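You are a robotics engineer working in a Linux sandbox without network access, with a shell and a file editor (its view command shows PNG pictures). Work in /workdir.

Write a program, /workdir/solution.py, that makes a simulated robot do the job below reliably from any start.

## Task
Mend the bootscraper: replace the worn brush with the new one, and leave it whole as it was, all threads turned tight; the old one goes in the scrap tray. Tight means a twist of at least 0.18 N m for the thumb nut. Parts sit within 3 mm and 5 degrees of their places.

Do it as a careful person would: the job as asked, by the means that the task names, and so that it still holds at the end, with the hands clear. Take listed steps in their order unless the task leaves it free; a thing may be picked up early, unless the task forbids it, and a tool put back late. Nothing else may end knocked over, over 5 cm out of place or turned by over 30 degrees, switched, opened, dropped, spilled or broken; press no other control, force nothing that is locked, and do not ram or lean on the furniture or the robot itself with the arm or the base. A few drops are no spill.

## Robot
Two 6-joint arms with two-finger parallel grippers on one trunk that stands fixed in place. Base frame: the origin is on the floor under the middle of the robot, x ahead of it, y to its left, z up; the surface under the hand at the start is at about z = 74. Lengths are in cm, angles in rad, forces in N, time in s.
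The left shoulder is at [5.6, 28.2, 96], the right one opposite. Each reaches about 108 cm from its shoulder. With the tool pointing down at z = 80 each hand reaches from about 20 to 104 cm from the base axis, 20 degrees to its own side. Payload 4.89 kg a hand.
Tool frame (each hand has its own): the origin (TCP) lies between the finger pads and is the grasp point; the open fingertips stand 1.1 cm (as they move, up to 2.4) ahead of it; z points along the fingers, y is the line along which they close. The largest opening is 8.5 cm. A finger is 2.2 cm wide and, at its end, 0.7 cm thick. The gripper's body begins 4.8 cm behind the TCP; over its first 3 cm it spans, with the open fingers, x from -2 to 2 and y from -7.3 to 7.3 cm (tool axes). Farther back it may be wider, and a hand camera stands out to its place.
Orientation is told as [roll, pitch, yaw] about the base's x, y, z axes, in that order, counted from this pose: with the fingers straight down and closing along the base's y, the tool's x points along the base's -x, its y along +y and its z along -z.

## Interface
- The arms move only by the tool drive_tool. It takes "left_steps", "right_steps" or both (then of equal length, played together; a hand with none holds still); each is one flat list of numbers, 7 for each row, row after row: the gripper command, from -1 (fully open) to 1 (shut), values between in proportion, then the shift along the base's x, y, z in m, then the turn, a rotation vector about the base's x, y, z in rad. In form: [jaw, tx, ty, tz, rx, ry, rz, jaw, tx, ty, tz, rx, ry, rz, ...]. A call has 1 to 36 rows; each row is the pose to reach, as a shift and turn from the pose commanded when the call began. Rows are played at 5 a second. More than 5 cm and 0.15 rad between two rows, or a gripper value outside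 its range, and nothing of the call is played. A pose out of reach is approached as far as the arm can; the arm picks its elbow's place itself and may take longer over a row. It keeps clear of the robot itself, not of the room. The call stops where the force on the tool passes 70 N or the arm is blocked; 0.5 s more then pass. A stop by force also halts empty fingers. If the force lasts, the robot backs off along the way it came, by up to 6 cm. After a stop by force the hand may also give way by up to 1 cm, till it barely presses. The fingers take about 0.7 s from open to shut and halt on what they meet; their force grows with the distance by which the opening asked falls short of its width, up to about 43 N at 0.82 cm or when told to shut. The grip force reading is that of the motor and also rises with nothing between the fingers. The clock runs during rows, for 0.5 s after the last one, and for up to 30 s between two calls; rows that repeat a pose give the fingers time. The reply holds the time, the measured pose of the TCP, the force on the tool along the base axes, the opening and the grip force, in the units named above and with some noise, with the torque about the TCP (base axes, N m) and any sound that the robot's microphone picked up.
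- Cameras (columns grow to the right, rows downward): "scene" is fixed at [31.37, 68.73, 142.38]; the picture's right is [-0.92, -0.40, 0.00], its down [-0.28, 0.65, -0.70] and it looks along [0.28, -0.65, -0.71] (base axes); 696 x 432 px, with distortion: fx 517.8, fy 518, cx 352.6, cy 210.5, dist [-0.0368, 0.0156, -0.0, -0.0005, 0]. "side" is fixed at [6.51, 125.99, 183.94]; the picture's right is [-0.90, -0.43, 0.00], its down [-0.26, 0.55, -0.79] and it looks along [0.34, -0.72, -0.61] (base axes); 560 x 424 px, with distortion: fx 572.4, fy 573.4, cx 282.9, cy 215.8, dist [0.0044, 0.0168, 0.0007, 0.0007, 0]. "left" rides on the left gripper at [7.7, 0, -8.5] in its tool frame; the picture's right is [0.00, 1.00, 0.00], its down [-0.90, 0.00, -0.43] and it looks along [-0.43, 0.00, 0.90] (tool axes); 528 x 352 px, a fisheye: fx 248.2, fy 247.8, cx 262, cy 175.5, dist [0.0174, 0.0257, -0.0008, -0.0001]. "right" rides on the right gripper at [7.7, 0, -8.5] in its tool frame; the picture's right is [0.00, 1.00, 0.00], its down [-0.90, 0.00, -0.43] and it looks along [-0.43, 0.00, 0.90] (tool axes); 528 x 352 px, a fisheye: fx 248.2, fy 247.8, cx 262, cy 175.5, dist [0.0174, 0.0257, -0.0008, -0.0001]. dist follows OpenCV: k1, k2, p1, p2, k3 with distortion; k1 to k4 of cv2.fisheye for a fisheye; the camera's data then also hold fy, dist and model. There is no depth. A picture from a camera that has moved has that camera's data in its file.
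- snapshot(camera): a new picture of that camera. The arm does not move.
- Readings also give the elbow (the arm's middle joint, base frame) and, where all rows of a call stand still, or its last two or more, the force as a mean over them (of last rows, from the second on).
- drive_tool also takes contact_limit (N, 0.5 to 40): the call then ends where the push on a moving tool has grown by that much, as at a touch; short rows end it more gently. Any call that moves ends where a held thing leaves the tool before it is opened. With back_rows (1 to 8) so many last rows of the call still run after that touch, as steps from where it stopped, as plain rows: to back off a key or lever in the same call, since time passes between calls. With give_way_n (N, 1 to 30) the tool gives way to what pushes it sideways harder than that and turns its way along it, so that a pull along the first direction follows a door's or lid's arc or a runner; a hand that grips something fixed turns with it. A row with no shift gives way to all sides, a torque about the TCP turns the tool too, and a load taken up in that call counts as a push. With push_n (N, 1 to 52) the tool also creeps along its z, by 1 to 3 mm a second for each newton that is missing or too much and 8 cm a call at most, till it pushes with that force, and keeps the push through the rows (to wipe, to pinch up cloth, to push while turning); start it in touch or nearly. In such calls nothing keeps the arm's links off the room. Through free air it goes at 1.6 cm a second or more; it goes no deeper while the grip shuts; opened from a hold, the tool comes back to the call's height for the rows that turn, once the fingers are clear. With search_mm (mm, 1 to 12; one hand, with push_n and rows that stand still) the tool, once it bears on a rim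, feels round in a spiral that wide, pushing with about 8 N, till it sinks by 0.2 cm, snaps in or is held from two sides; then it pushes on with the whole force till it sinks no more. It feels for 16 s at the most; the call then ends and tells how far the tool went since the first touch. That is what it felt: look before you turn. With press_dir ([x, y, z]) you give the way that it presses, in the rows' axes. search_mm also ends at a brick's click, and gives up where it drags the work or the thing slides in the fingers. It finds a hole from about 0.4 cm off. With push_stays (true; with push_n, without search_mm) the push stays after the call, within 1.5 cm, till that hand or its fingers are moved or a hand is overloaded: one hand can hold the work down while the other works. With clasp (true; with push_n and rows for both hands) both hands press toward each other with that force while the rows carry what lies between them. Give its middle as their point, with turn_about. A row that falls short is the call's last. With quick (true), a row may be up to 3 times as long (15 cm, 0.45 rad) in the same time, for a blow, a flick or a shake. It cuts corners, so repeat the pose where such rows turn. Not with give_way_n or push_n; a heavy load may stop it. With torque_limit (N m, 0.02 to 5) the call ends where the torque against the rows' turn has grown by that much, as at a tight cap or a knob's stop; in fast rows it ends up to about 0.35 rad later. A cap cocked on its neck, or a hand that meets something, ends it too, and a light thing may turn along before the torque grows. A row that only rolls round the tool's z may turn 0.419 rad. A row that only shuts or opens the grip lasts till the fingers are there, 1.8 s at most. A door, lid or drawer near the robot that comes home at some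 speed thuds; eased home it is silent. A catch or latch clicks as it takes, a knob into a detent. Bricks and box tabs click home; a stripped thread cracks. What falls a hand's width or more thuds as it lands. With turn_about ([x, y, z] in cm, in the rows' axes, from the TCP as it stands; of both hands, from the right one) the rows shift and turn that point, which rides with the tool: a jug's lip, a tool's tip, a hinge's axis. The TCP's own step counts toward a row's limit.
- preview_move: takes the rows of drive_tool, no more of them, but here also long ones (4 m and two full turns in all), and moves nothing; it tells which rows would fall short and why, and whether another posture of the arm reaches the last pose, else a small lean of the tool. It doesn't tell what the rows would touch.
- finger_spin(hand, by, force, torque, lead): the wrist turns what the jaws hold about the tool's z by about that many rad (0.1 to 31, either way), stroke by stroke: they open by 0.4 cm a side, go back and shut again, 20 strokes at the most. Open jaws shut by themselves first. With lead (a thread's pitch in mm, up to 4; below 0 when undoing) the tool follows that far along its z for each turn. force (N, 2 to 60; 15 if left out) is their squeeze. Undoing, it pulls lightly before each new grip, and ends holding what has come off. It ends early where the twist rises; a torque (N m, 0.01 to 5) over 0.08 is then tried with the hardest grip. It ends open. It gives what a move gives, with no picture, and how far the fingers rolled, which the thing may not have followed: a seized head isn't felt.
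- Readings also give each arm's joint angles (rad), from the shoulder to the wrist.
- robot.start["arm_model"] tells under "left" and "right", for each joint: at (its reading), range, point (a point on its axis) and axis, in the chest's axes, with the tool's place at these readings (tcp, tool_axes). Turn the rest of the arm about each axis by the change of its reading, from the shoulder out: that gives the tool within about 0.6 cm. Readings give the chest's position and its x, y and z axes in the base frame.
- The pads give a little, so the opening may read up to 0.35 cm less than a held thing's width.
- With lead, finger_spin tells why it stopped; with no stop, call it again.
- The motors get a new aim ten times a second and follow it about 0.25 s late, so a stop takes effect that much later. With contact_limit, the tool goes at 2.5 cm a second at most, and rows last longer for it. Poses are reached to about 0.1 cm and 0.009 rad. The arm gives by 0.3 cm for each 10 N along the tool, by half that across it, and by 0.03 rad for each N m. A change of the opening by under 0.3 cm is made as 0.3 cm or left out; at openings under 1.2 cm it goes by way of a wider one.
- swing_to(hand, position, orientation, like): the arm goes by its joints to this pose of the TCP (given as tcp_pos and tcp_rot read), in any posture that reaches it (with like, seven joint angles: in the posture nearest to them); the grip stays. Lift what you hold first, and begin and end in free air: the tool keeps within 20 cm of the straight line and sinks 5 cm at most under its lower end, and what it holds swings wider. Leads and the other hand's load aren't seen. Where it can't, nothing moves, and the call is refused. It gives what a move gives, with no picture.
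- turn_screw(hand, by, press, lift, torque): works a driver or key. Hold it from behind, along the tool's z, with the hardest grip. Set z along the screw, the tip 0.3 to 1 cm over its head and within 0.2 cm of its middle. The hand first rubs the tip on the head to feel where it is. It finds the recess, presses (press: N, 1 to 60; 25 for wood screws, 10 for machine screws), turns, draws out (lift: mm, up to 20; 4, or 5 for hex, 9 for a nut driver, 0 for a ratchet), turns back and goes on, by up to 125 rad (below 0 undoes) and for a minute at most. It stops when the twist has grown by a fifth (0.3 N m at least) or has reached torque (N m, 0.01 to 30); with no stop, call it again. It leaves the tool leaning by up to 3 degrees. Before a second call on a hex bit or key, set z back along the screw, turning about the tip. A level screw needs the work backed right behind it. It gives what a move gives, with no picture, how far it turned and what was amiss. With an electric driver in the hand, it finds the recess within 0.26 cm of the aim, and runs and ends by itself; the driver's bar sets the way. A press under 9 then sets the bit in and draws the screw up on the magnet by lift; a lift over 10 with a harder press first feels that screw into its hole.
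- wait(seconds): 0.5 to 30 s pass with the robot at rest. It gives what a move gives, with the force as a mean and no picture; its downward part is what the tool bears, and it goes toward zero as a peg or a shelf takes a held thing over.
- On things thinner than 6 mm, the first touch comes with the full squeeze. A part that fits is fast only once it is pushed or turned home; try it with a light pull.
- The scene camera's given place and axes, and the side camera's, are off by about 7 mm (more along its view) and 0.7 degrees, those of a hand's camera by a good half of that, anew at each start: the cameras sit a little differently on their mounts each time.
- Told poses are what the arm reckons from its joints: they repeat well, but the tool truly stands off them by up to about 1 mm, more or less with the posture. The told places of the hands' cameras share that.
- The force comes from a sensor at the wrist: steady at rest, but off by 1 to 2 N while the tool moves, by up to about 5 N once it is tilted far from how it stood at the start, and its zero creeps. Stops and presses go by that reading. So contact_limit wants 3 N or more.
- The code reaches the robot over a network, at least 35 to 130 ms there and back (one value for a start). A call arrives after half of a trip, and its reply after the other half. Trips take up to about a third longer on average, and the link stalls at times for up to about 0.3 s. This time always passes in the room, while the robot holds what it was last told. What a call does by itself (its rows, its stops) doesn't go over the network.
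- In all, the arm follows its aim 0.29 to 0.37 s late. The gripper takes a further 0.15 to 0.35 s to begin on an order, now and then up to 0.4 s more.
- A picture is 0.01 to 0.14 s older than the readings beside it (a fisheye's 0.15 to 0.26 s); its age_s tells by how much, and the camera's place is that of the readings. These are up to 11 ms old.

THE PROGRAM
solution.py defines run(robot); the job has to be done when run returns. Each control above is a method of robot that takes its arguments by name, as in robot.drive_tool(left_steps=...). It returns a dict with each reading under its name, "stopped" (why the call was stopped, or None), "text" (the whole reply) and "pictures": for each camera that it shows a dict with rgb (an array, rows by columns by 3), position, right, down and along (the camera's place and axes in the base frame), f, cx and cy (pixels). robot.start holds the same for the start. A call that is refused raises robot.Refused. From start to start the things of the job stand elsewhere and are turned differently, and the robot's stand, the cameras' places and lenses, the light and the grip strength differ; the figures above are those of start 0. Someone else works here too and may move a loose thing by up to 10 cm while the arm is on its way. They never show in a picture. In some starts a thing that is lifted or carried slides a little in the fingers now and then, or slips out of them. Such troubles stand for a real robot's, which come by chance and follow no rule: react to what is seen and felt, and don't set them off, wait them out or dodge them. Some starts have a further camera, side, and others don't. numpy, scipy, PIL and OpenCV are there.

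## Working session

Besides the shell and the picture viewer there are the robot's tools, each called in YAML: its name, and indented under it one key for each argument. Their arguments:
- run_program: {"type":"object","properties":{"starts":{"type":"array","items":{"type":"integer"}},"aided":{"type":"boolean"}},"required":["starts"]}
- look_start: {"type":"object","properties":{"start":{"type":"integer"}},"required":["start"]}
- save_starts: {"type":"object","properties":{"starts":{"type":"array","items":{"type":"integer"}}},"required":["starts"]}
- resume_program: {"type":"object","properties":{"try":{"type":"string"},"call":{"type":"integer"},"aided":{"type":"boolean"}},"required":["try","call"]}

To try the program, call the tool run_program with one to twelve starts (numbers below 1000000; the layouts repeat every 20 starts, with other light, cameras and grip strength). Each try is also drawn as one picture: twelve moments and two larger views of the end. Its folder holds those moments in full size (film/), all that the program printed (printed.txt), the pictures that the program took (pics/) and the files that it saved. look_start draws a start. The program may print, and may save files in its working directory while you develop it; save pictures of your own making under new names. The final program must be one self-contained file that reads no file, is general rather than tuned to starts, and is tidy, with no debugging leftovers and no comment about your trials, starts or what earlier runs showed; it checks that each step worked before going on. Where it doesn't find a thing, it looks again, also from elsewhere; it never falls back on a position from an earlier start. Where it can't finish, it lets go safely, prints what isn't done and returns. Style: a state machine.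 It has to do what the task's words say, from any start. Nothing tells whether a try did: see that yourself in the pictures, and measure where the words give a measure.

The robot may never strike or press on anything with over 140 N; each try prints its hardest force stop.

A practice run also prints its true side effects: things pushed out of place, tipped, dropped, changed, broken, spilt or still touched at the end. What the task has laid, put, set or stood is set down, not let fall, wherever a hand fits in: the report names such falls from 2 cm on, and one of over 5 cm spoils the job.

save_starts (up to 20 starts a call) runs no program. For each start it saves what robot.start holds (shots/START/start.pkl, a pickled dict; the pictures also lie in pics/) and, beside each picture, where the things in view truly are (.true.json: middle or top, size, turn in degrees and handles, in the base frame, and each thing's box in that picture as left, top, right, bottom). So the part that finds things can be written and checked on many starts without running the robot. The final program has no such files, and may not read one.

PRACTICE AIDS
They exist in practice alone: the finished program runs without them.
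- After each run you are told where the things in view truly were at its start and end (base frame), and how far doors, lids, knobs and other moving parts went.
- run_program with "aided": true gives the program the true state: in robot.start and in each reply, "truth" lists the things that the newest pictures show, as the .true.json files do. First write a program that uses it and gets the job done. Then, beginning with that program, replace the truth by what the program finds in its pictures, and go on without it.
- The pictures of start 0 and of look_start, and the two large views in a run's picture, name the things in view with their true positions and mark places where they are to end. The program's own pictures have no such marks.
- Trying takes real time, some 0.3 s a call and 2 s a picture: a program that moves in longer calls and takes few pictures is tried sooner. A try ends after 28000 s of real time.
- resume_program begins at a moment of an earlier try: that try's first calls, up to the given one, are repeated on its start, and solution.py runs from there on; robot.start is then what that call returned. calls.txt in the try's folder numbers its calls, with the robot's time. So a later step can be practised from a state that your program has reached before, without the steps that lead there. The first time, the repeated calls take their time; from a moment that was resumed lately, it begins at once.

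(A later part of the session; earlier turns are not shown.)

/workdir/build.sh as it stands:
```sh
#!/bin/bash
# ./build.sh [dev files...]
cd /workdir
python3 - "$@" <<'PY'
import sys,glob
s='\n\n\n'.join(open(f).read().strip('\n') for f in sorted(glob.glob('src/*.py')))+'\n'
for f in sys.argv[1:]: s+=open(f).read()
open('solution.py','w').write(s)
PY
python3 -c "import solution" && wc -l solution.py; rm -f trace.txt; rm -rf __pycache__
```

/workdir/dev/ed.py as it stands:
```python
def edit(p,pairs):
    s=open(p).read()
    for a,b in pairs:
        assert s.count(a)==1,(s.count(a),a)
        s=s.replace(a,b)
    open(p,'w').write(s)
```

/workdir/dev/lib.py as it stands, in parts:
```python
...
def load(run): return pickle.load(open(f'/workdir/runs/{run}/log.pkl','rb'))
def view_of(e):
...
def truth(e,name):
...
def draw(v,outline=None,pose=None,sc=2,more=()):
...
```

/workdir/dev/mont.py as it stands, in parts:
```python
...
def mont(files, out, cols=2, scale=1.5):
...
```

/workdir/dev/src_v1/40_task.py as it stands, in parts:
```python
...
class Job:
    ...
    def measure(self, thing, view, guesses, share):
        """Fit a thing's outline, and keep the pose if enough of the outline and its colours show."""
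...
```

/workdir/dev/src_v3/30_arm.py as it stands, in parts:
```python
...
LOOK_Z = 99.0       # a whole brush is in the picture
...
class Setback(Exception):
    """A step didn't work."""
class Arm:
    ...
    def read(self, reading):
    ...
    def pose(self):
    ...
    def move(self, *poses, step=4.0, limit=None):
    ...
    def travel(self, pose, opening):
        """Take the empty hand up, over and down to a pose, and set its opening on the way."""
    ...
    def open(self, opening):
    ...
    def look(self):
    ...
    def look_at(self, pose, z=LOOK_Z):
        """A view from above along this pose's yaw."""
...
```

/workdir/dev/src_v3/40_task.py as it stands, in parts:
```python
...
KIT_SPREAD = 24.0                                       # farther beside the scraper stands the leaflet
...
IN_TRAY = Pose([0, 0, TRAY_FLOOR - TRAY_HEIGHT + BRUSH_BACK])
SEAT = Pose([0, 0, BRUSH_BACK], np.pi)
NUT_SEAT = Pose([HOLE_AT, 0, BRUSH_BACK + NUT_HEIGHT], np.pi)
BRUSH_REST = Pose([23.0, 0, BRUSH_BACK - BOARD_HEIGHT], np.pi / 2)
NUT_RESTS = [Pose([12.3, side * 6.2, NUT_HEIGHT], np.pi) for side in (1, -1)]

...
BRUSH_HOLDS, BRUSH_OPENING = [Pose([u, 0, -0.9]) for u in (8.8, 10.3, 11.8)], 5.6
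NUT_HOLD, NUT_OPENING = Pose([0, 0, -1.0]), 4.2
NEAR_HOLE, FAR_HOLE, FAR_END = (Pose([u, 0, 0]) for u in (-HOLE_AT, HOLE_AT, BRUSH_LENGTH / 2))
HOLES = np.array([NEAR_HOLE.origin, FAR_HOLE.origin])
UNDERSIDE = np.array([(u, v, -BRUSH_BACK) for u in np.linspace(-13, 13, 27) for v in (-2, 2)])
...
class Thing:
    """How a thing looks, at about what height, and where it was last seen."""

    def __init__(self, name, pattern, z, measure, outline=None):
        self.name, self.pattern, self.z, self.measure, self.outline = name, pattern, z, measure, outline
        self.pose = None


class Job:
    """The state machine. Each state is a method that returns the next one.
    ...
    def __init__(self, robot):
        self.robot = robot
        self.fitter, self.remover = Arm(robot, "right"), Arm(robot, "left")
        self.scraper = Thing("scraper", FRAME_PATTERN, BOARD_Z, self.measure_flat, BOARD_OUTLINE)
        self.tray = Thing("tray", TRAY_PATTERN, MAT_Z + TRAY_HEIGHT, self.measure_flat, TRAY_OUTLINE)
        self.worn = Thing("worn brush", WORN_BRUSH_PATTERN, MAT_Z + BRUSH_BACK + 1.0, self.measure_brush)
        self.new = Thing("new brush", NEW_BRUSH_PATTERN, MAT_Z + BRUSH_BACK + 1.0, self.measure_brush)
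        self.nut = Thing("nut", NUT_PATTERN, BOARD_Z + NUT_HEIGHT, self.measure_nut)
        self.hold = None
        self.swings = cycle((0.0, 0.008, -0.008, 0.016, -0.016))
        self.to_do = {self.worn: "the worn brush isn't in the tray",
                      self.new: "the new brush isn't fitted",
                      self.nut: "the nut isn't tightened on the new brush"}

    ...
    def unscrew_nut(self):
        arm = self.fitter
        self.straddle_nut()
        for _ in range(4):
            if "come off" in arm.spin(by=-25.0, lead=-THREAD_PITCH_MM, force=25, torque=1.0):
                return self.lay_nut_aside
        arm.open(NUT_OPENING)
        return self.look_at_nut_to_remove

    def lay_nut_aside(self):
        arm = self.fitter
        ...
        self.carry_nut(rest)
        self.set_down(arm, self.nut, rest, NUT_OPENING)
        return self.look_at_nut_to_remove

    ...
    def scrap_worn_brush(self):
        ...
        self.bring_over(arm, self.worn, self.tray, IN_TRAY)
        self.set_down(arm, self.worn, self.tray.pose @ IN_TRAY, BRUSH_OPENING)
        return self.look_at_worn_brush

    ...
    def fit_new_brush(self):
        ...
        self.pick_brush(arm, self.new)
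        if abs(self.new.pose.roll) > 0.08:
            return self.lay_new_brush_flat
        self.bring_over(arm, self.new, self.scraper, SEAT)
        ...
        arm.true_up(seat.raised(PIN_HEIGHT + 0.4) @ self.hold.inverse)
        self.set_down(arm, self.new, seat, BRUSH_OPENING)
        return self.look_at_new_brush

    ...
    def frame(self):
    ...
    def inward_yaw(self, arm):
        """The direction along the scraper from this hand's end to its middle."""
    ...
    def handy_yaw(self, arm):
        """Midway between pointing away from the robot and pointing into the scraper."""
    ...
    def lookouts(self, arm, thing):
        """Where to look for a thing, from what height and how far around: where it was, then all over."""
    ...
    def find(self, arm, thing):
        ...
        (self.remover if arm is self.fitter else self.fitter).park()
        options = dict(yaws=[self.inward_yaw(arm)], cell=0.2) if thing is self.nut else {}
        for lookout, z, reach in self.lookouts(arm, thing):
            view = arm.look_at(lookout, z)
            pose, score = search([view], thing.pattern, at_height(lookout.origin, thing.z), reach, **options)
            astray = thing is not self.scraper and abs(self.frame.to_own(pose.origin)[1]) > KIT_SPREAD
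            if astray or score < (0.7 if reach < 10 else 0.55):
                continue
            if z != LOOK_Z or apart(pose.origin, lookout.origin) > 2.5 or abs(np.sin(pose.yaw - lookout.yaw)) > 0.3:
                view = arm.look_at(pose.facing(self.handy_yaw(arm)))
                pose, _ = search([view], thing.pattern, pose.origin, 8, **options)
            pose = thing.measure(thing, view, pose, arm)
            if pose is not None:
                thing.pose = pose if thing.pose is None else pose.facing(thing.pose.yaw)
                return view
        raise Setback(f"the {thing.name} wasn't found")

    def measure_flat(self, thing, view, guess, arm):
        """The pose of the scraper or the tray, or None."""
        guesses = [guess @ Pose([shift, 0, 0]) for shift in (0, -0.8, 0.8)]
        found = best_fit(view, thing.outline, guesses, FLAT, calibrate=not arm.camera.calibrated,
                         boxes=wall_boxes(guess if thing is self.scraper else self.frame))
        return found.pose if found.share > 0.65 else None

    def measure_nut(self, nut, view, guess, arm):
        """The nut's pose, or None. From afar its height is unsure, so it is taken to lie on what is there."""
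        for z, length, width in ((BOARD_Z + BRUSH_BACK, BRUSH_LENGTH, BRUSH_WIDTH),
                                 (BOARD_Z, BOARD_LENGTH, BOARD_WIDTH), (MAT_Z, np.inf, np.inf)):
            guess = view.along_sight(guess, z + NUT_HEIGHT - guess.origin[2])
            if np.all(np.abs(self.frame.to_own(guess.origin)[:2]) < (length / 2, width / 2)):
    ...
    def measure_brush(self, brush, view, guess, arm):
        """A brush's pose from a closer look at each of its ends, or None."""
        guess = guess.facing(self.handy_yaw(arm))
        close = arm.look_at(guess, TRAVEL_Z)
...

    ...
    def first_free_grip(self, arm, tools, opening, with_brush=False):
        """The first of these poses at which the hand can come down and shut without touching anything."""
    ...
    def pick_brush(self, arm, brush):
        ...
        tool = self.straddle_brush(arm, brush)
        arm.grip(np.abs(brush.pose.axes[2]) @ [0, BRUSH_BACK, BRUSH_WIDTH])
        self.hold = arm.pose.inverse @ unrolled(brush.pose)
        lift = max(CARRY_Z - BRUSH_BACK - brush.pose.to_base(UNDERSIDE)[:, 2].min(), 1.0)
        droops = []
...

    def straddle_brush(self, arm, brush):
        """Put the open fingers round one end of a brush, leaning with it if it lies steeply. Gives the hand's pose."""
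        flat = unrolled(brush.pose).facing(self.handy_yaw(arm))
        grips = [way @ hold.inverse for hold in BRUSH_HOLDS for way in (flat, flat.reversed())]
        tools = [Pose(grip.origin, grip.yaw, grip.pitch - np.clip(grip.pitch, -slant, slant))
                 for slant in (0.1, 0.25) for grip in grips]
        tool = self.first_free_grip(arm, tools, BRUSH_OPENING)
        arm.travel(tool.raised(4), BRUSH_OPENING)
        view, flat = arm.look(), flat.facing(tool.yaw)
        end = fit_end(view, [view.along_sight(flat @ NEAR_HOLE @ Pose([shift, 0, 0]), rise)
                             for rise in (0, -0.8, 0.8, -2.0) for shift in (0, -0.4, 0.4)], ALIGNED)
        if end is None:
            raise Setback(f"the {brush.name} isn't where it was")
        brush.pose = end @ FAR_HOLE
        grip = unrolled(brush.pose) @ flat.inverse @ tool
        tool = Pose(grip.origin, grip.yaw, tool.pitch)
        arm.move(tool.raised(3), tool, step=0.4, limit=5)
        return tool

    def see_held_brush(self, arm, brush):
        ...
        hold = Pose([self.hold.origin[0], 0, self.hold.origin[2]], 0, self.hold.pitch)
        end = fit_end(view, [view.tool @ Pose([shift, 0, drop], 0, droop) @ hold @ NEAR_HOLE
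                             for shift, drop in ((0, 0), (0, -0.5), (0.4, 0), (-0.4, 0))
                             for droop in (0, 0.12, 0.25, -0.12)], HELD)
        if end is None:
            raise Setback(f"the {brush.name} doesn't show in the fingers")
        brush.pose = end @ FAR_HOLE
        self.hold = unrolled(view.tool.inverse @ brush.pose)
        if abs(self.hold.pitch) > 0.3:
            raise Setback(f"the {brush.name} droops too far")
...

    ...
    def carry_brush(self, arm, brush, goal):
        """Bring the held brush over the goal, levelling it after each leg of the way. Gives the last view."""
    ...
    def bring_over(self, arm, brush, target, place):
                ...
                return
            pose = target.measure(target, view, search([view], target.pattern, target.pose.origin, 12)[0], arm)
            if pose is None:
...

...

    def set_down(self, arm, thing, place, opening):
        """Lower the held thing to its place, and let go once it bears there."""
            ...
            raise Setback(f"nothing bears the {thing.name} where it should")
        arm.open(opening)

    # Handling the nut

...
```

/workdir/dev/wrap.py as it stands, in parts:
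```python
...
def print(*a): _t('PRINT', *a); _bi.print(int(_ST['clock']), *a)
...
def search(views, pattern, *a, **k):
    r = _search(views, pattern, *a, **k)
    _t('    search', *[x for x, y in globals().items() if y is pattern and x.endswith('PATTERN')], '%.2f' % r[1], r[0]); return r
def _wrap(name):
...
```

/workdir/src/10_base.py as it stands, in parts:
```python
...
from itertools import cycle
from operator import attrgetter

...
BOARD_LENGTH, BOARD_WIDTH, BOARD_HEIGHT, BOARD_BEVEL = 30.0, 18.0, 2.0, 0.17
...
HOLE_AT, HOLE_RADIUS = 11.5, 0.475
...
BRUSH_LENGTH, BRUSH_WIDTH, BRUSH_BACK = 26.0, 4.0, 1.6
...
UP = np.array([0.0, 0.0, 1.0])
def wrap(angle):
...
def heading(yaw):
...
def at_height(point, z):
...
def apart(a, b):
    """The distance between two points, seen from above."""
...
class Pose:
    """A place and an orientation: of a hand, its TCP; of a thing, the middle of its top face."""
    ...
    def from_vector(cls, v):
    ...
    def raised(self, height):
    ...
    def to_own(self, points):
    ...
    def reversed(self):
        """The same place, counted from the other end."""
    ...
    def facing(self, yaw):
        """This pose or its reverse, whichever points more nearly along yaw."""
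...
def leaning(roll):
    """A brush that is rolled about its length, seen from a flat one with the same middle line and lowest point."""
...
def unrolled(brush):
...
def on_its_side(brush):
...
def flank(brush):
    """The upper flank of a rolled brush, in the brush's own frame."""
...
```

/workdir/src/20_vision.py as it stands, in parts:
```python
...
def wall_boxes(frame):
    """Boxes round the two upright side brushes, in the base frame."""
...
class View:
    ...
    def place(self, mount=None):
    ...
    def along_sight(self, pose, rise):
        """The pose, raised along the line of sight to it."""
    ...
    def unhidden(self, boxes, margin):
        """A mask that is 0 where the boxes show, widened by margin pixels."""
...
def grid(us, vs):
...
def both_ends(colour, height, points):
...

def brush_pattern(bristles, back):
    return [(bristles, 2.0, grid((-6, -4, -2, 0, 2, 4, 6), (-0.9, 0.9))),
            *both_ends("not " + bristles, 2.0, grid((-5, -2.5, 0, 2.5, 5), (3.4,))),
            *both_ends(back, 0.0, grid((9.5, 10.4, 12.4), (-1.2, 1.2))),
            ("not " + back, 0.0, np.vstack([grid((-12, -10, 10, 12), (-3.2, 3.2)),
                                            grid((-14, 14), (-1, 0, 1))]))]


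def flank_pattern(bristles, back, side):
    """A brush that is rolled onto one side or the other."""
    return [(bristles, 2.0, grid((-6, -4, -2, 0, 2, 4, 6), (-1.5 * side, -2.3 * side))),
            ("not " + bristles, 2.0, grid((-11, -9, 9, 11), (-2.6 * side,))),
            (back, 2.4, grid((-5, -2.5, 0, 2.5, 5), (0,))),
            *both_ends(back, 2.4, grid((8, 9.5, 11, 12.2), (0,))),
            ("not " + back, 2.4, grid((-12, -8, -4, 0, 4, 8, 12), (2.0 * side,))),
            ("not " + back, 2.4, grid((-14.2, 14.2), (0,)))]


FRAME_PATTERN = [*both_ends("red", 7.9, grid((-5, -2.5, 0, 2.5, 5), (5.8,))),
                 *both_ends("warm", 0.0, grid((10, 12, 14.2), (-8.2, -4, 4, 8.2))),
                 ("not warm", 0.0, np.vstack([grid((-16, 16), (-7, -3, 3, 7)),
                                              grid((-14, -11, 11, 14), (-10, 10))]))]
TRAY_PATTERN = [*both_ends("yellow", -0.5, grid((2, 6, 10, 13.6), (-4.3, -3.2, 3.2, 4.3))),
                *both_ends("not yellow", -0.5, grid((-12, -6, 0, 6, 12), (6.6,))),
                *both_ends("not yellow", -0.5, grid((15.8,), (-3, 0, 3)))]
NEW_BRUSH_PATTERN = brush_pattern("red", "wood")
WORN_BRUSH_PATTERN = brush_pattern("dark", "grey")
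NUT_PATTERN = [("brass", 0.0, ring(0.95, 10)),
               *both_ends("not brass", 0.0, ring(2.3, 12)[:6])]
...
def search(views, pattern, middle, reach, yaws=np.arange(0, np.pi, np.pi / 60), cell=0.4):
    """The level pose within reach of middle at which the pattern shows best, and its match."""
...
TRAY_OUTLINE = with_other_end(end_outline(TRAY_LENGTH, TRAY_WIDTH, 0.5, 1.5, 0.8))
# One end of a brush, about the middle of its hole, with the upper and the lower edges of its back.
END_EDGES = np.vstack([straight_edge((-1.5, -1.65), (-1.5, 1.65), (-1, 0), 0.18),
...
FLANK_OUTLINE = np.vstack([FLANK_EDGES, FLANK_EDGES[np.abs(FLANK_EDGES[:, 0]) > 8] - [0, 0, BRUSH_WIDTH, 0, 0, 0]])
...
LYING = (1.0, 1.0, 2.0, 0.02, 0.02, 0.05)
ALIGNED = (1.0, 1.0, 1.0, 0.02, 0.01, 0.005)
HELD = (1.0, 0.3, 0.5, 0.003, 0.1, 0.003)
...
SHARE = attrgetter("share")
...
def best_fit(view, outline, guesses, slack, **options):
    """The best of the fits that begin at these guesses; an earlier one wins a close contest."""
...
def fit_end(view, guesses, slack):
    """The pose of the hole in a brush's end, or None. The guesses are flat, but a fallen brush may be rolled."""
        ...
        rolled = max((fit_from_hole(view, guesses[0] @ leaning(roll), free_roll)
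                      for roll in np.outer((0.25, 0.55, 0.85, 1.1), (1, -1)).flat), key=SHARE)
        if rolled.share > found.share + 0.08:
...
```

```bash
cd /workdir && python3 - <<'E'
import sys; sys.path.insert(0,'dev')
from ed import edit
s=open('src/20_vision.py').read()
s+='''

def fit_flank(view, guess, slack):
    """The pose of a brush that lies on its side, or None."""
    face = guess @ flank(guess)
    guesses = [view.along_sight(face @ Pose([shift, 0, 0], 0, droop), rise * slack[2])
               for rise in (0, 0.6, -0.6) for shift in (0, -0.8, 0.8) for droop in (0, slack[4], -slack[4])]
    found = best_fit(view, FLANK_OUTLINE, guesses, slack, spans=(0.7, 0.45, 0.22, 0.11, 0.06), shade=0.25)
    return found
'''
open('src/20_vision.py','w').write(s)
E
cat > dev/f2.py <<'E'
from lib import *
cases=[('021_start115','new brush',[46,48,52,55]),('019_start111','worn brush',[29,30,31]),('017_start41','new brush',[58]),('017_start43','worn brush',[37,38,39]),('019_start100','new brush',[104])]
ims=[]
for run,name,ii in cases:
    L=load(run)
    for i in ii:
        e=L[i]; v=view_of(e); t=truth(e,name)
        v.clear*=v.unhidden(wall_boxes(Pose.from_vector(e['frame'])),0)
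        fc=('red','wood') if name[0]=='n' else ('grey','grey')
        mid=at_height(v.tool.origin+4*heading(v.tool.yaw),77.2)
        (pose,sc),side=max(((search([v],flank_pattern(*fc,s),mid,24),s) for s in (1,-1)),key=lambda r:r[0][1])
        g=pose@leaning(side*np.pi/2); t0=time.time()
        f=fit_flank(v,g,(1,1,2,0.2,0.05,0.05))
        b=f.pose@flank(g).inverse
        print(run,i,t['centre'],t['yaw'],t.get('tilt'),'| %.2f'%f.share,b@Pose([0,0,0.4]),'%.1fs'%(time.time()-t0))
        im=draw(v,FLANK_OUTLINE,f.pose,1.4); ims.append(im)
mont(ims,'/workdir/v/a.png',4,1)
E
cd dev && python3 f2.py
```

```text
021_start115 46 [58.4, -9.2, 79.2] 95.0 66 | 0.98 [58.40 -9.13 79.27 | -67.1 -0.3 95.12] 0.8s
021_start115 48 [58.4, -9.2, 79.2] 95.0 66 | 0.99 [58.41 -9.12 79.25 | -67.0 -0.3 95.01] 0.1s
021_start115 52 [58.4, -9.2, 79.2] 95.0 66 | 1.00 [58.41 -9.11 79.19 | -67.8 0.5 94.99] 0.1s
021_start115 55 [58.4, -9.2, 79.2] 95.0 66 | 0.97 [58.73 -8.85 78.58 | -68.8 -2.2 96.36] 0.1s
019_start111 29 [67.7, 1.4, 78.6] -92.0 95 | 0.98 [67.70 1.38 78.51 | 94.6 0.2 88.16] 0.1s
019_start111 30 [67.7, 1.4, 78.6] -92.0 95 | 0.99 [67.80 1.27 78.13 | 91.9 1.6 88.12] 0.1s
019_start111 31 [67.7, 1.4, 78.6] -92.0 95 | 1.00 [67.70 1.43 78.48 | 94.3 0.7 88.15] 0.1s
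017_start41 58 [59.8, -24.0, 78.6] 83.0 95 | 1.00 [60.11 -24.14 78.58 | 84.0 -1.0 83.27] 0.1s
017_start43 37 [53.4, 13.8, 76.6] -172.0 95 | 0.96 [52.28 13.55 77.45 | -94.0 -3.4 7.06] 0.1s
017_start43 38 [53.4, 13.8, 76.6] -172.0 95 | 0.97 [52.82 13.61 76.75 | -97.9 -2.3 7.67] 0.4s
017_start43 39 [53.4, 13.8, 76.6] -172.0 95 | 0.99 [53.37 13.98 76.72 | -89.6 -2.1 7.71] 1.8s
019_start100 104 [54.8, -8.2, 79.3] -98.0 61 | 0.97 [54.81 -8.23 79.43 | -62.6 0.5 81.86] 0.1s
```

```bash
cd /workdir && cat > dev/f3.py <<'E'
from lib import *
import re,os
rows=[]
for d in sorted(glob.glob('/workdir/runs/02[01]_start*'))+sorted(glob.glob('/workdir/runs/01[5689]_start*')):
    run=os.path.basename(d)
    if not os.path.exists(d+'/log.pkl'): continue
    L=load(run); i=None; n=0
    for l in open(d+'/trace.txt'):
        m=re.search(r'  look (\d+)',l)
        if m: i=int(m.group(1))
        m=re.search(r'search (NEW|WORN)_BRUSH_PATTERN (\S+) \[(\S+) (\S+)',l)
        if m and float(m.group(2))>0.7 and n<8:
            n+=1
            e=L[i]; v=view_of(e); new=m.group(1)=='NEW'
            mid=np.array([float(m.group(3)),float(m.group(4)),77.2])
            cols=('red','wood') if new else ('dark','grey'); fc=('red','wood') if new else ('grey','grey')
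            s0=search([v],brush_pattern(*cols),mid,8)
            v.clear*=v.unhidden(wall_boxes(Pose.from_vector(e['frame'])),0)
            s1=search([v],brush_pattern(*cols),mid,8)
            s2=max(search([v],flank_pattern(*fc,s),mid,24)[1] for s in (1,-1))
            t=truth(e,'new brush' if new else 'worn brush')
            rows.append((s1[1]-s2,run,i,m.group(1),s0[1],s1[1],s2,apart(s0[0].origin,s1[0].origin),t and t.get('tilt')))
rows.sort()
for r in rows[:45]: print('%.2f %s %d %s up %.2f masked %.2f side %.2f d %.1f %s'%r)
print(len(rows), 'worst mask loss', sorted((round(r[5]-r[4],2),r[1],r[2]) for r in rows)[:8])
E
cd dev && python3 f3.py
```

```text
-0.37 021_start115 49 NEW up 0.79 masked 0.58 side 0.94 d 2.0 66
-0.33 021_start115 56 NEW up 0.72 masked 0.63 side 0.96 d 6.4 66
-0.33 019_start111 36 WORN up 0.73 masked 0.66 side 0.99 d 5.2 95
-0.28 021_start115 55 NEW up 0.78 masked 0.63 side 0.90 d 0.6 66
-0.27 021_start115 52 NEW up 0.76 masked 0.60 side 0.88 d 1.6 66
-0.26 019_start111 33 WORN up 0.73 masked 0.72 side 0.98 d 1.3 95
-0.26 019_start111 30 WORN up 0.75 masked 0.72 side 0.99 d 1.3 95
-0.25 019_start111 40 WORN up 0.75 masked 0.71 side 0.96 d 1.2 95
-0.25 019_start111 29 WORN up 0.72 masked 0.72 side 0.97 d 1.6 95
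-0.24 019_start111 32 WORN up 0.72 masked 0.73 side 0.97 d 0.9 95
-0.13 019_start111 35 WORN up 0.79 masked 0.81 side 0.93 d 0.9 95
-0.04 018_start108 39 WORN up 0.93 masked 0.82 side 0.86 d 0.4 None
-0.02 018_start108 38 WORN up 0.93 masked 0.77 side 0.79 d 0.8 None
-0.01 018_start108 35 WORN up 0.96 masked 0.83 side 0.84 d 0.4 None
0.00 018_start108 32 WORN up 0.93 masked 0.82 side 0.82 d 0.4 None
0.00 018_start108 44 WORN up 0.94 masked 0.80 side 0.80 d 0.0 None
0.01 018_start108 36 WORN up 0.92 masked 0.82 side 0.81 d 0.0 None
0.04 018_start108 31 WORN up 0.95 masked 0.84 side 0.79 d 0.4 None
0.05 020_start103 38 NEW up 0.73 masked 0.58 side 0.53 d 2.9 0
0.05 016_start23 20 WORN up 0.95 masked 0.95 side 0.91 d 0.0 0
0.05 018_start106 20 WORN up 0.96 masked 0.96 side 0.90 d 0.0 None
0.06 018_start107 20 WORN up 0.96 masked 0.96 side 0.90 d 0.0 None
0.06 021_start122 19 WORN up 0.96 masked 0.96 side 0.90 d 0.0 0
0.06 016_start24 22 WORN up 0.94 masked 0.94 side 0.88 d 0.0 0
0.06 019_start100 21 WORN up 0.96 masked 0.96 side 0.89 d 0.0 0
0.07 019_start105 64 NEW up 0.87 masked 0.73 side 0.65 d 6.6 0
0.08 021_start118 34 WORN up 0.99 masked 0.99 side 0.92 d 0.0 0
0.08 018_start103 28 WORN up 0.95 masked 0.95 side 0.87 d 0.0 None
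0.08 018_start102 23 WORN up 0.96 masked 0.96 side 0.88 d 0.0 None
0.08 019_start109 54 NEW up 0.81 masked 0.81 side 0.73 d 0.0 16
0.08 020_start102 24 WORN up 0.96 masked 0.96 side 0.88 d 0.0 0
0.08 019_start104 20 WORN up 0.95 masked 0.95 side 0.87 d 0.0 0
0.08 019_start106 20 WORN up 0.96 masked 0.96 side 0.88 d 0.0 0
0.08 016_start36 19 WORN up 0.95 masked 0.95 side 0.87 d 0.0 0
0.08 015_start18 20 WORN up 0.95 masked 0.95 side 0.87 d 0.0 0
0.08 020_start103 19 WORN up 0.94 masked 0.94 side 0.86 d 0.0 0
0.08 021_start119 21 WORN up 0.95 masked 0.95 side 0.87 d 0.0 0
0.09 021_start113 37 WORN up 0.99 masked 0.99 side 0.91 d 0.0 0
0.09 018_start108 22 WORN up 0.96 masked 0.96 side 0.87 d 0.0 None
0.09 018_start105 54 NEW up 0.88 masked 0.75 side 0.66 d 6.4 None
0.09 016_start38 20 WORN up 0.95 masked 0.95 side 0.86 d 0.0 0
0.09 016_start27 22 WORN up 0.96 masked 0.96 side 0.86 d 0.0 0
0.10 018_start104 20 WORN up 0.95 masked 0.95 side 0.85 d 0.0 None
0.10 016_start35 22 WORN up 0.97 masked 0.97 side 0.87 d 0.0 0
0.10 021_start118 20 WORN up 0.96 masked 0.96 side 0.86 d 0.0 0
312 worst mask loss [(-0.21, '021_start115', 49), (-0.16, '018_start108', 38), (-0.15, '019_start105', 64), (-0.15, '020_start103', 38), (-0.15, '021_start115', 52), (-0.15, '021_start115', 55), (-0.14, '018_start108', 44), (-0.13, '018_start105', 54)]
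```

```bash
cd /workdir && python3 - <<'E'
import sys; sys.path.insert(0,'dev')
from ed import edit
s=open('src/20_vision.py').read()
s=s[:s.index('def fit_flank')]
s+='''def fit_flank(view, guess, slack):
    """The pose of a brush that lies on its side, or None."""
    face = guess @ flank(guess)
    guesses = [view.along_sight(face @ Pose([shift, 0, 0], roll=roll * slack[3]), rise * slack[2])
               for rise in (0, 0.6, -0.6) for shift in (0, -0.8, 0.8) for roll in (0, -2, 2)]
    found = best_fit(view, FLANK_OUTLINE, guesses, slack, spans=(0.7, 0.45, 0.22, 0.11, 0.06), shade=0.25)
    return found.pose @ flank(guess).inverse if found.share > 0.8 else None


def refit_brush(view, guesses, slack):
    """The pose of a brush from a close view of its near end, or None."""
    if on_its_side(guesses[0]):
        return fit_flank(view, guesses[0], slack)
    end = fit_end(view, [unrolled(guess) @ NEAR_HOLE for guess in guesses], slack)
    return None if end is None else end @ FAR_HOLE
'''
open('src/20_vision.py','w').write(s)
edit('src/20_vision.py',[
('''def brush_pattern(bristles, back):
    return [(bristles, 2.0, grid((-6, -4, -2, 0, 2, 4, 6), (-0.9, 0.9))),
            *both_ends("not " + bristles, 2.0, grid((-5, -2.5, 0, 2.5, 5), (3.4,))),
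            *both_ends(back, 0.0, grid((9.5, 10.4, 12.4), (-1.2, 1.2))),
            ("not " + back, 0.0, np.vstack([grid((-12, -10, 10, 12), (-3.2, 3.2)),
                                            grid((-14, 14), (-1, 0, 1))]))]


def flank_pattern(bristles, back, side):
    """A brush that is rolled onto one side or the other."""
    return [(bristles, 2.0, grid((-6, -4, -2, 0, 2, 4, 6), (-1.5 * side, -2.3 * side))),
            ("not " + bristles, 2.0, grid((-11, -9, 9, 11), (-2.6 * side,))),
            (back, 2.4, grid((-5, -2.5, 0, 2.5, 5), (0,))),
            *both_ends(back, 2.4, grid((8, 9.5, 11, 12.2), (0,))),
            ("not " + back, 2.4, grid((-12, -8, -4, 0, 4, 8, 12), (2.0 * side,))),
            ("not " + back, 2.4, grid((-14.2, 14.2), (0,)))]
''','''def brush_patterns(back, tips, bristles):
    """A brush's patterns by its roll: upright it shows the bristles' tips, on either side their length."""
    patterns = {0.0: [(tips, 2.0, grid((-6, -4, -2, 0, 2, 4, 6), (-0.9, 0.9))),
                      *both_ends("not " + tips, 2.0, grid((-5, -2.5, 0, 2.5, 5), (3.4,))),
                      *both_ends(back, 0.0, grid((9.5, 10.4, 12.4), (-1.2, 1.2))),
                      ("not " + back, 0.0, np.vstack([grid((-12, -10, 10, 12), (-3.2, 3.2)),
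                                                      grid((-14, 14), (-1, 0, 1))]))]}
    for side in (1, -1):
        patterns[side * np.pi / 2] = [(bristles, 2.0, grid((-6, -4, -2, 0, 2, 4, 6), (-1.5 * side, -2.3 * side))),
                                      ("not " + bristles, 2.0, grid((-11, -9, 9, 11), (-2.3 * side,))),
                                      (back, 2.4, grid((-5, -2.5, 0, 2.5, 5), (0,))),
                                      *both_ends(back, 2.4, grid((8, 9.5, 11, 12.2), (0,))),
                                      ("not " + back, 2.4, grid((-12, -8, -4, 0, 4, 8, 12), (1.7 * side,))),
                                      ("not " + back, 2.4, grid((-14.2, 14.2), (0,)))]
    return patterns
'''),
('''NEW_BRUSH_PATTERN = brush_pattern("red", "wood")
WORN_BRUSH_PATTERN = brush_pattern("dark", "grey")
''','''NEW_BRUSH_PATTERNS = brush_patterns("wood", "red", "red")
WORN_BRUSH_PATTERNS = brush_patterns("grey", "dark", "grey")
'''),
('''# One end of a brush, about''','''NEAR_HOLE, FAR_HOLE, FAR_END = (Pose([u, 0, 0]) for u in (-HOLE_AT, HOLE_AT, BRUSH_LENGTH / 2))
# One end of a brush, about'''),
('''ALIGNED = ''','''TOPPLED = (1.0, 1.0, 2.0, 0.2, 0.05, 0.05)
ALIGNED = '''),
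('for roll in np.outer((0.25, 0.55, 0.85, 1.1), (1, -1)).flat), key=SHARE)','for roll in (0.25, -0.25, 0.55, -0.55, 0.85, -0.85)), key=SHARE)'),
])
edit('src/10_base.py',[('from operator import attrgetter','from operator import attrgetter, itemgetter')])
edit('src/40_task.py',[
('''NEAR_HOLE, FAR_HOLE, FAR_END = (Pose([u, 0, 0]) for u in (-HOLE_AT, HOLE_AT, BRUSH_LENGTH / 2))
''',''),
('''BRUSH_REST = Pose([23.0, 0, BRUSH_BACK - BOARD_HEIGHT], np.pi / 2)
''','''BRUSH_RESTS = [Pose([u, 0, BRUSH_BACK - BOARD_HEIGHT], np.pi / 2) for u in (23.0, 28.0)]
'''),
('''    """How a thing looks, at about what height, and where it was last seen."""

    def __init__(self, name, pattern, z, measure, outline=None):
        self.name, self.pattern, self.z, self.measure, self.outline = name, pattern, z, measure, outline
''','''    """How a thing looks at each roll it may have, at about what height, and where it was last seen."""

    def __init__(self, name, patterns, z, measure, outline=None):
        self.name, self.patterns, self.z, self.measure, self.outline = name, patterns, z, measure, outline
'''),
('Thing("scraper", FRAME_PATTERN,','Thing("scraper", {0.0: FRAME_PATTERN},'),
('Thing("tray", TRAY_PATTERN,','Thing("tray", {0.0: TRAY_PATTERN},'),
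('WORN_BRUSH_PATTERN,','WORN_BRUSH_PATTERNS,'),
('NEW_BRUSH_PATTERN,','NEW_BRUSH_PATTERNS,'),
('Thing("nut", NUT_PATTERN,','Thing("nut", {0.0: NUT_PATTERN},'),
('''        self.hold = None
''','''        self.hold, self.lean = None, 0.0    # the held thing's pose in the hand, and apart from that its roll
'''),
('''        if abs(self.new.pose.roll) > 0.08:
''','''        if abs(self.lean) > 0.08:
'''),
('''        arm = self.fitter
        rest = (self.frame @ BRUSH_REST).facing(self.handy_yaw(arm))
        self.carry_brush(arm, self.new, rest)
        self.set_down(arm, self.new, rest @ Pose([0, 0, 0], roll=-self.new.pose.roll / 2), BRUSH_OPENING)
        return self.look_at_new_brush
''','''        arm, turned_back = self.fitter, Pose([0, 0, 0], roll=np.clip(self.lean, -0.75, 0.75) - self.lean)
        rests = [(self.frame @ rest).facing(self.handy_yaw(arm)) for rest in BRUSH_RESTS]
        tools = [rest @ turned_back @ self.hold.inverse for rest in rests + [rest.reversed() for rest in rests]]
        rest = self.first_free_grip(arm, tools, arm.opening + 1.6) @ self.hold
        self.carry_brush(arm, self.new, rest)
        self.set_down(arm, self.new, rest)
        arm.move(arm.aim @ Pose(3 * UP), step=0.5)
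        return self.look_at_new_brush
'''),
('''        options = dict(yaws=[self.inward_yaw(arm)], cell=0.2) if thing is self.nut else {}
        for lookout, z, reach in self.lookouts(arm, thing):
            view = arm.look_at(lookout, z)
            pose, score = search([view], thing.pattern, at_height(lookout.origin, thing.z), reach, **options)
            astray = thing is not self.scraper and abs(self.frame.to_own(pose.origin)[1]) > KIT_SPREAD
            if astray or score < (0.7 if reach < 10 else 0.55):
                continue
            if z != LOOK_Z or apart(pose.origin, lookout.origin) > 2.5 or abs(np.sin(pose.yaw - lookout.yaw)) > 0.3:
                view = arm.look_at(pose.facing(self.handy_yaw(arm)))
                pose, _ = search([view], thing.pattern, pose.origin, 8, **options)
            pose = thing.measure(thing, view, pose, arm)
            if pose is not None:
                thing.pose = pose if thing.pose is None else pose.facing(thing.pose.yaw)
                return view
        raise Setback(f"the {thing.name} wasn't found")
''','''        for lookout, z, reach in self.lookouts(arm, thing):
            view = arm.look_at(lookout, z)
            guesses = self.sightings(thing, view, lookout, reach, 0.7 if reach < 10 else 0.55)
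            if not guesses:
                continue
            best = guesses[0].facing(self.handy_yaw(arm))
            if z != LOOK_Z or apart(best.origin, lookout.origin) > 2.5 or abs(np.sin(best.yaw - lookout.yaw)) > 0.3:
                view = arm.look_at(best)
                guesses = self.sightings(thing, view, best, 8, 0.4)
            for guess in guesses:
                pose = thing.measure(thing, view, guess, arm)
                if pose is not None:
                    thing.pose = pose if thing.pose is None else pose.facing(thing.pose.yaw)
                    return view
        raise Setback(f"the {thing.name} wasn't found")

    def sightings(self, thing, view, place, reach, least):
        """The poses near a place at which the thing's colours show well enough, the likeliest first."""
        options = dict(yaws=[self.inward_yaw(self.fitter)], cell=0.2) if thing is self.nut else {}
        found = []
        for roll, pattern in thing.patterns.items():
            pose, score = search([view], pattern, at_height(place.origin, thing.z), reach, **options)
            astray = thing is not self.scraper and abs(self.frame.to_own(pose.origin)[1]) > KIT_SPREAD
            if not astray and score > (0.8 if roll else least):
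                found.append((score - 0.05 * abs(roll), pose @ leaning(roll)))
        return [pose for _, pose in sorted(found, key=itemgetter(0), reverse=True)]
'''),
('''        """A brush's pose from a closer look at each of its ends, or None."""
''','''        """A brush's pose, or None. Unless it lies on its side, that takes a closer look at each of its ends."""
        if on_its_side(guess):
            return fit_flank(view, guess, TOPPLED)
'''),
('search([view], target.pattern, target.pose.origin, 12)[0], arm)','search([view], target.patterns[0], target.pose.origin, 12)[0], arm)'),
('''        arm.grip(np.abs(brush.pose.axes[2]) @ [0, BRUSH_BACK, BRUSH_WIDTH])
        self.hold = arm.pose.inverse @ unrolled(brush.pose)
''','''        self.note_hold(tool, brush)
        arm.grip(BRUSH_WIDTH * abs(np.cos(self.lean)) + BRUSH_BACK * abs(np.sin(self.lean)))
'''),
('''        flat = unrolled(brush.pose).facing(self.handy_yaw(arm))
        grips = [way @ hold.inverse for hold in BRUSH_HOLDS for way in (flat, flat.reversed())]
        tools = [Pose(grip.origin, grip.yaw, grip.pitch - np.clip(grip.pitch, -slant, slant))
                 for slant in (0.1, 0.25) for grip in grips]
        tool = self.first_free_grip(arm, tools, BRUSH_OPENING)
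        arm.travel(tool.raised(4), BRUSH_OPENING)
        view, flat = arm.look(), flat.facing(tool.yaw)
        end = fit_end(view, [view.along_sight(flat @ NEAR_HOLE @ Pose([shift, 0, 0]), rise)
                             for rise in (0, -0.8, 0.8, -2.0) for shift in (0, -0.4, 0.4)], ALIGNED)
        if end is None:
            raise Setback(f"the {brush.name} isn't where it was")
        brush.pose = end @ FAR_HOLE
        grip = unrolled(brush.pose) @ flat.inverse @ tool
        tool = Pose(grip.origin, grip.yaw, tool.pitch)
        arm.move(tool.raised(3), tool, step=0.4, limit=5)
        return tool
''','''        lying, toppled = brush.pose.facing(self.handy_yaw(arm)), on_its_side(brush.pose)
        opening = BRUSH_OPENING - toppled * (BRUSH_WIDTH - BRUSH_BACK - 0.6)

        def upper_face(pose):
            return pose @ flank(pose) if toppled else unrolled(pose)

        grips = [upper_face(way) @ hold.inverse for hold in BRUSH_HOLDS for way in (lying, lying.reversed())]
        tools = [Pose(grip.origin, grip.yaw, grip.pitch - np.clip(grip.pitch, -slant, slant), grip.roll)
                 for slant in (0.1, 0.25) for grip in grips]
        tool = self.first_free_grip(arm, tools, opening)
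        arm.travel(tool @ Pose(4 * UP), opening)
        view, lying = arm.look(), lying.facing(tool.yaw)
        seen = refit_brush(view, [view.along_sight(lying @ NEAR_HOLE @ Pose([shift, 0, 0]), rise) @ FAR_HOLE
                                  for rise in (0, -0.8, 0.8, -2.0) for shift in (0, -0.4, 0.4)], ALIGNED)
        if seen is None:
            raise Setback(f"the {brush.name} isn't where it was")
        brush.pose, grip = seen, upper_face(seen) @ upper_face(lying).inverse @ tool
        tool = Pose(grip.origin, grip.yaw, tool.pitch, tool.roll)
        arm.move(tool @ Pose(3 * UP), tool, step=0.4, limit=5)
        return tool

    def note_hold(self, tool, brush):
        in_hand = tool.inverse @ brush.pose
        self.hold, self.lean = unrolled(in_hand), in_hand.roll
'''),
('''        end = fit_end(view, [view.tool @ Pose([shift, 0, drop], 0, droop) @ hold @ NEAR_HOLE
                             for shift, drop in ((0, 0), (0, -0.5), (0.4, 0), (-0.4, 0))
                             for droop in (0, 0.12, 0.25, -0.12)], HELD)
        if end is None:
            raise Setback(f"the {brush.name} doesn't show in the fingers")
        brush.pose = end @ FAR_HOLE
        self.hold = unrolled(view.tool.inverse @ brush.pose)
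''','''        seen = refit_brush(view, [view.tool @ Pose([shift, 0, drop], 0, droop) @ hold @ leaning(self.lean)
                                  for shift, drop in ((0, 0), (0, -0.5), (0.4, 0), (-0.4, 0))
                                  for droop in (0, 0.12, 0.25, -0.12)], HELD)
        if seen is None:
            raise Setback(f"the {brush.name} doesn't show in the fingers")
        brush.pose = seen
        self.note_hold(view.tool, brush)
'''),
('''    def set_down(self, arm, thing, place, opening):''','''    def set_down(self, arm, thing, place):'''),
('''        arm.open(opening)

    # Handling the nut''','''        arm.open(arm.opening + 1.5)

    # Handling the nut'''),
('self.set_down(arm, self.nut, rest, NUT_OPENING)','self.set_down(arm, self.nut, rest)'),
('self.tray.pose @ IN_TRAY, BRUSH_OPENING)','self.tray.pose @ IN_TRAY)'),
('self.set_down(arm, self.new, seat, BRUSH_OPENING)','self.set_down(arm, self.new, seat)'),
])
E
cat dev/inject2.py; grep -n "left the tool" runs/021_start115/calls.txt runs/018_start108/calls.txt | cut -c1-200; sed -n 168,173p runs/021_start115/calls.txt | cut -c1-200
```

```text
# ---- dev: drop each brush once, near the pegs
_INJ = {}
_drive0 = Arm.drive
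def _drive1(s, poses, **o):
    if 'rng' not in _INJ:
        _INJ['rng'] = rng = np.random.default_rng(int(np.asarray(s.robot.start['pictures']['scene']['rgb']).sum()) + _SEED)
        _INJ['plan'] = {k: rng.uniform(*r) for k, r in _PLAN.items()}
        _t('PLAN', _INJ['plan'])
    st = _ST.get('state'); d = _INJ['plan'].get(st); job = _ST['job']
    if s.load is None or d is None or 'push_n' in o or 'torque_limit' in o: return _drive0(s, poses, **o)
    peg = job.frame.to_base([-11.5 if st == 'scrap_worn_brush' else 11.5, 0, 0])
    if 'nut' in st:
        near = [(apart((p @ job.hold).origin, peg) > d) == (st == 'lay_nut_aside') and (p @ job.hold).origin[2] > 81.5 for p in poses]
    else:
        near = [apart((p @ job.hold).origin, peg) < d for p in poses]
    if not any(near): return _drive0(s, poses, **o)
    del _INJ['plan'][st]
    _drive0(s, poses[:near.index(True) + 1], **o)
    load, s.load, s.jaw = s.load, None, 1 - 2 * (s.load + 0.6) / FULL_OPENING
    _drive0(s, [s.aim] * 2); s.jaw = 1.0; _drive0(s, [s.aim] * 3)
    print('INJECTED', st, (job.frame.inverse @ s.pose @ job.hold))
    s.load = load
    return s.take_readings(s.readings, s.aim)
Arm.drive = _drive1
_SEED = 0
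_PLAN = {'scrap_worn_brush': (1.0, 9.5), 'fit_new_brush': (1.5, 13)}
168 446.6 s wait
169 446.6 s snapshot
170 451.6 s drive_tool
171 453.5 s drive_tool
172 454.8 s drive_tool
173 456.5 s drive_tool
```

```bash
cd /workdir && cat > dev/mkresume.py <<'E'
# python3 dev/mkresume.py RUN CLOCK STATE  -> dev/resume.py (append after wrap.py)
import sys,pickle,re,numpy as np
run,clock,state=sys.argv[1],float(sys.argv[2]),sys.argv[3]
L=pickle.load(open(f'/workdir/runs/{run}/log.pkl','rb'))
am=pickle.load(open('/workdir/shots/0/start.pkl','rb'))['arm_model']
cams={}; frame=None; poses={}
for e in L:
    if e['clock']>clock: break
    cams[e['cam']]=dict(mount=e['mount'].tolist(),seat=[np.asarray(x).tolist() for x in e['seat']],mat=e['mat'].tolist()); frame=e['frame'].tolist()
    for t in e['truth'] or []:
        if 'centre' in t: poses[t['name']]=(t['centre'],t['yaw'])
    for f in e.get('fits',[]):
        if f[0]=='TRAY_OUTLINE' and f[1]>0.7: poses['scrap tray']=(f[2][:3].tolist(),float(np.degrees(f[2][5])))
        if f[0]=='NUT_OUTLINE' and f[1]>0.7: poses['thumb nut']=(f[2][:3].tolist(),0.0)
open('/workdir/dev/resume.py','w').write(f'''

_R = {dict(cams=cams,frame=frame,poses=poses,state=state,am={k:dict(point=np.asarray(v['point']).tolist()) for k,v in am.items()})!r}
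_init0 = Job.__init__
def _init1(s, robot):
    st = dict(robot.wait(seconds=0.5)); st['arm_model'] = _R['am']
    st['pictures'] = {{k: robot.snapshot(camera=k)['pictures'][k] for k in ('left', 'right')}}
    robot.start = st
    _init0(s, robot)
    for arm in (s.fitter, s.remover):
        c = _R['cams'][arm.name]; arm.camera.mount = np.array(c['mount']); arm.camera.seat, arm.camera.seat_axes = map(np.array, c['seat']); arm.camera.mat_colour = np.array(c['mat'])
        arm.home = Pose([62, 26 * arm.side, 104])
    s.scraper.pose = Pose.from_vector(_R['frame'])
    for th, n in ((s.tray, 'scrap tray'), (s.worn, 'worn brush'), (s.new, 'new brush'), (s.nut, 'thumb nut')):
        if n in _R['poses']: c, y = _R['poses'][n]; th.pose = Pose([c[0], c[1], th.z], np.radians(y))
    if s.worn.pose is None: s.worn.pose = s.frame @ SEAT
    if _R['state'] != 'look_at_worn_brush': s.to_do.pop(s.worn)
    s.survey = getattr(s, _R['state'])
    if _STOP: setattr(s, _STOP, lambda: None)
Job.__init__ = _init1
_STOP = {(sys.argv[4] if len(sys.argv)>4 else '')!r}
''')
E
python3 dev/mkresume.py 021_start115 452 look_at_new_brush look_at_nut_to_fit && sed -i "s/y.endswith('PATTERN')/y.endswith('PATTERN')/; s/\[x for x, y in globals().items() if y is pattern and x.endswith('PATTERN')\]/[x for x, y in globals().items() if (y is pattern and x.endswith('PATTERN')) or (x.endswith('PATTERNS') and any(p is pattern for p in y.values()))]/" dev/wrap.py && ./build.sh dev/wrap.py dev/resume.py
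```

```text
1436 solution.py
```

resume_program:
  try: "021_start115"
  call: 171
  aided: true

```text
start 115: the program ran to its end; ended at 867 s after 275 calls; force stops 0; side effects: none; picture: runs/022_start115/film.png
truly, at the start (base frame, cm): scraper frame middle [60.7, -3.0, 79.8], turned -86.0 degrees; new brush middle [55.3, -28.5, 76.6], turned 20.0 degrees; thumb nut middle [61.6, -14.5, 79.0], turned -86.0 degrees; worn brush middle [60.7, -3.0, 78.6], turned -86.0 degrees; scrap tray top [59.6, 28.3, 75.0], turned -2.0 degrees; scrap tray middle [59.6, 28.3, 75.9], turned -2.0 degrees; scraper leaflet middle [87.3, -6.1, 87.3], turned -90.0 degrees; scraper kit board middle [58.7, 2.3, 74.3], turned -92.0 degrees
truly, at the end (base frame, cm): scraper frame middle [60.7, -3.0, 79.8], turned -86.0 degrees; new brush middle [61.8, -23.1, 76.6], turned 4.0 degrees; thumb nut middle [54.9, -15.9, 77.4], turned -85.0 degrees; worn brush middle [59.6, 28.2, 77.0], turned -2.0 degrees; scrap tray top [59.6, 28.3, 75.0], turned -2.0 degrees; scrap tray middle [59.6, 28.3, 75.9], turned -2.0 degrees; scraper kit board middle [58.7, 2.3, 74.3], turned -92.0 degrees; scraper leaflet middle [87.3, -6.1, 87.3], turned -90.0 degrees
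483 fit_new_brush: the right hand met something
512 fit_new_brush: the right hand met something
540 fit_new_brush: the right hand met something
568 fit_new_brush: the right hand met something
595 fit_new_brush: the right hand met something
623 fit_new_brush: the right hand met something
650 fit_new_brush: the right hand met something
678 fit_new_brush: the right hand met something
705 fit_new_brush: the right hand met something
760 lay_new_brush_flat: the right hand met something
786 fit_new_brush: the new brush isn't where it was
852 lay_new_brush_flat: the right hand met something
866 Not done: the new brush isn't fitted; the nut isn't tightened on the new brush
```

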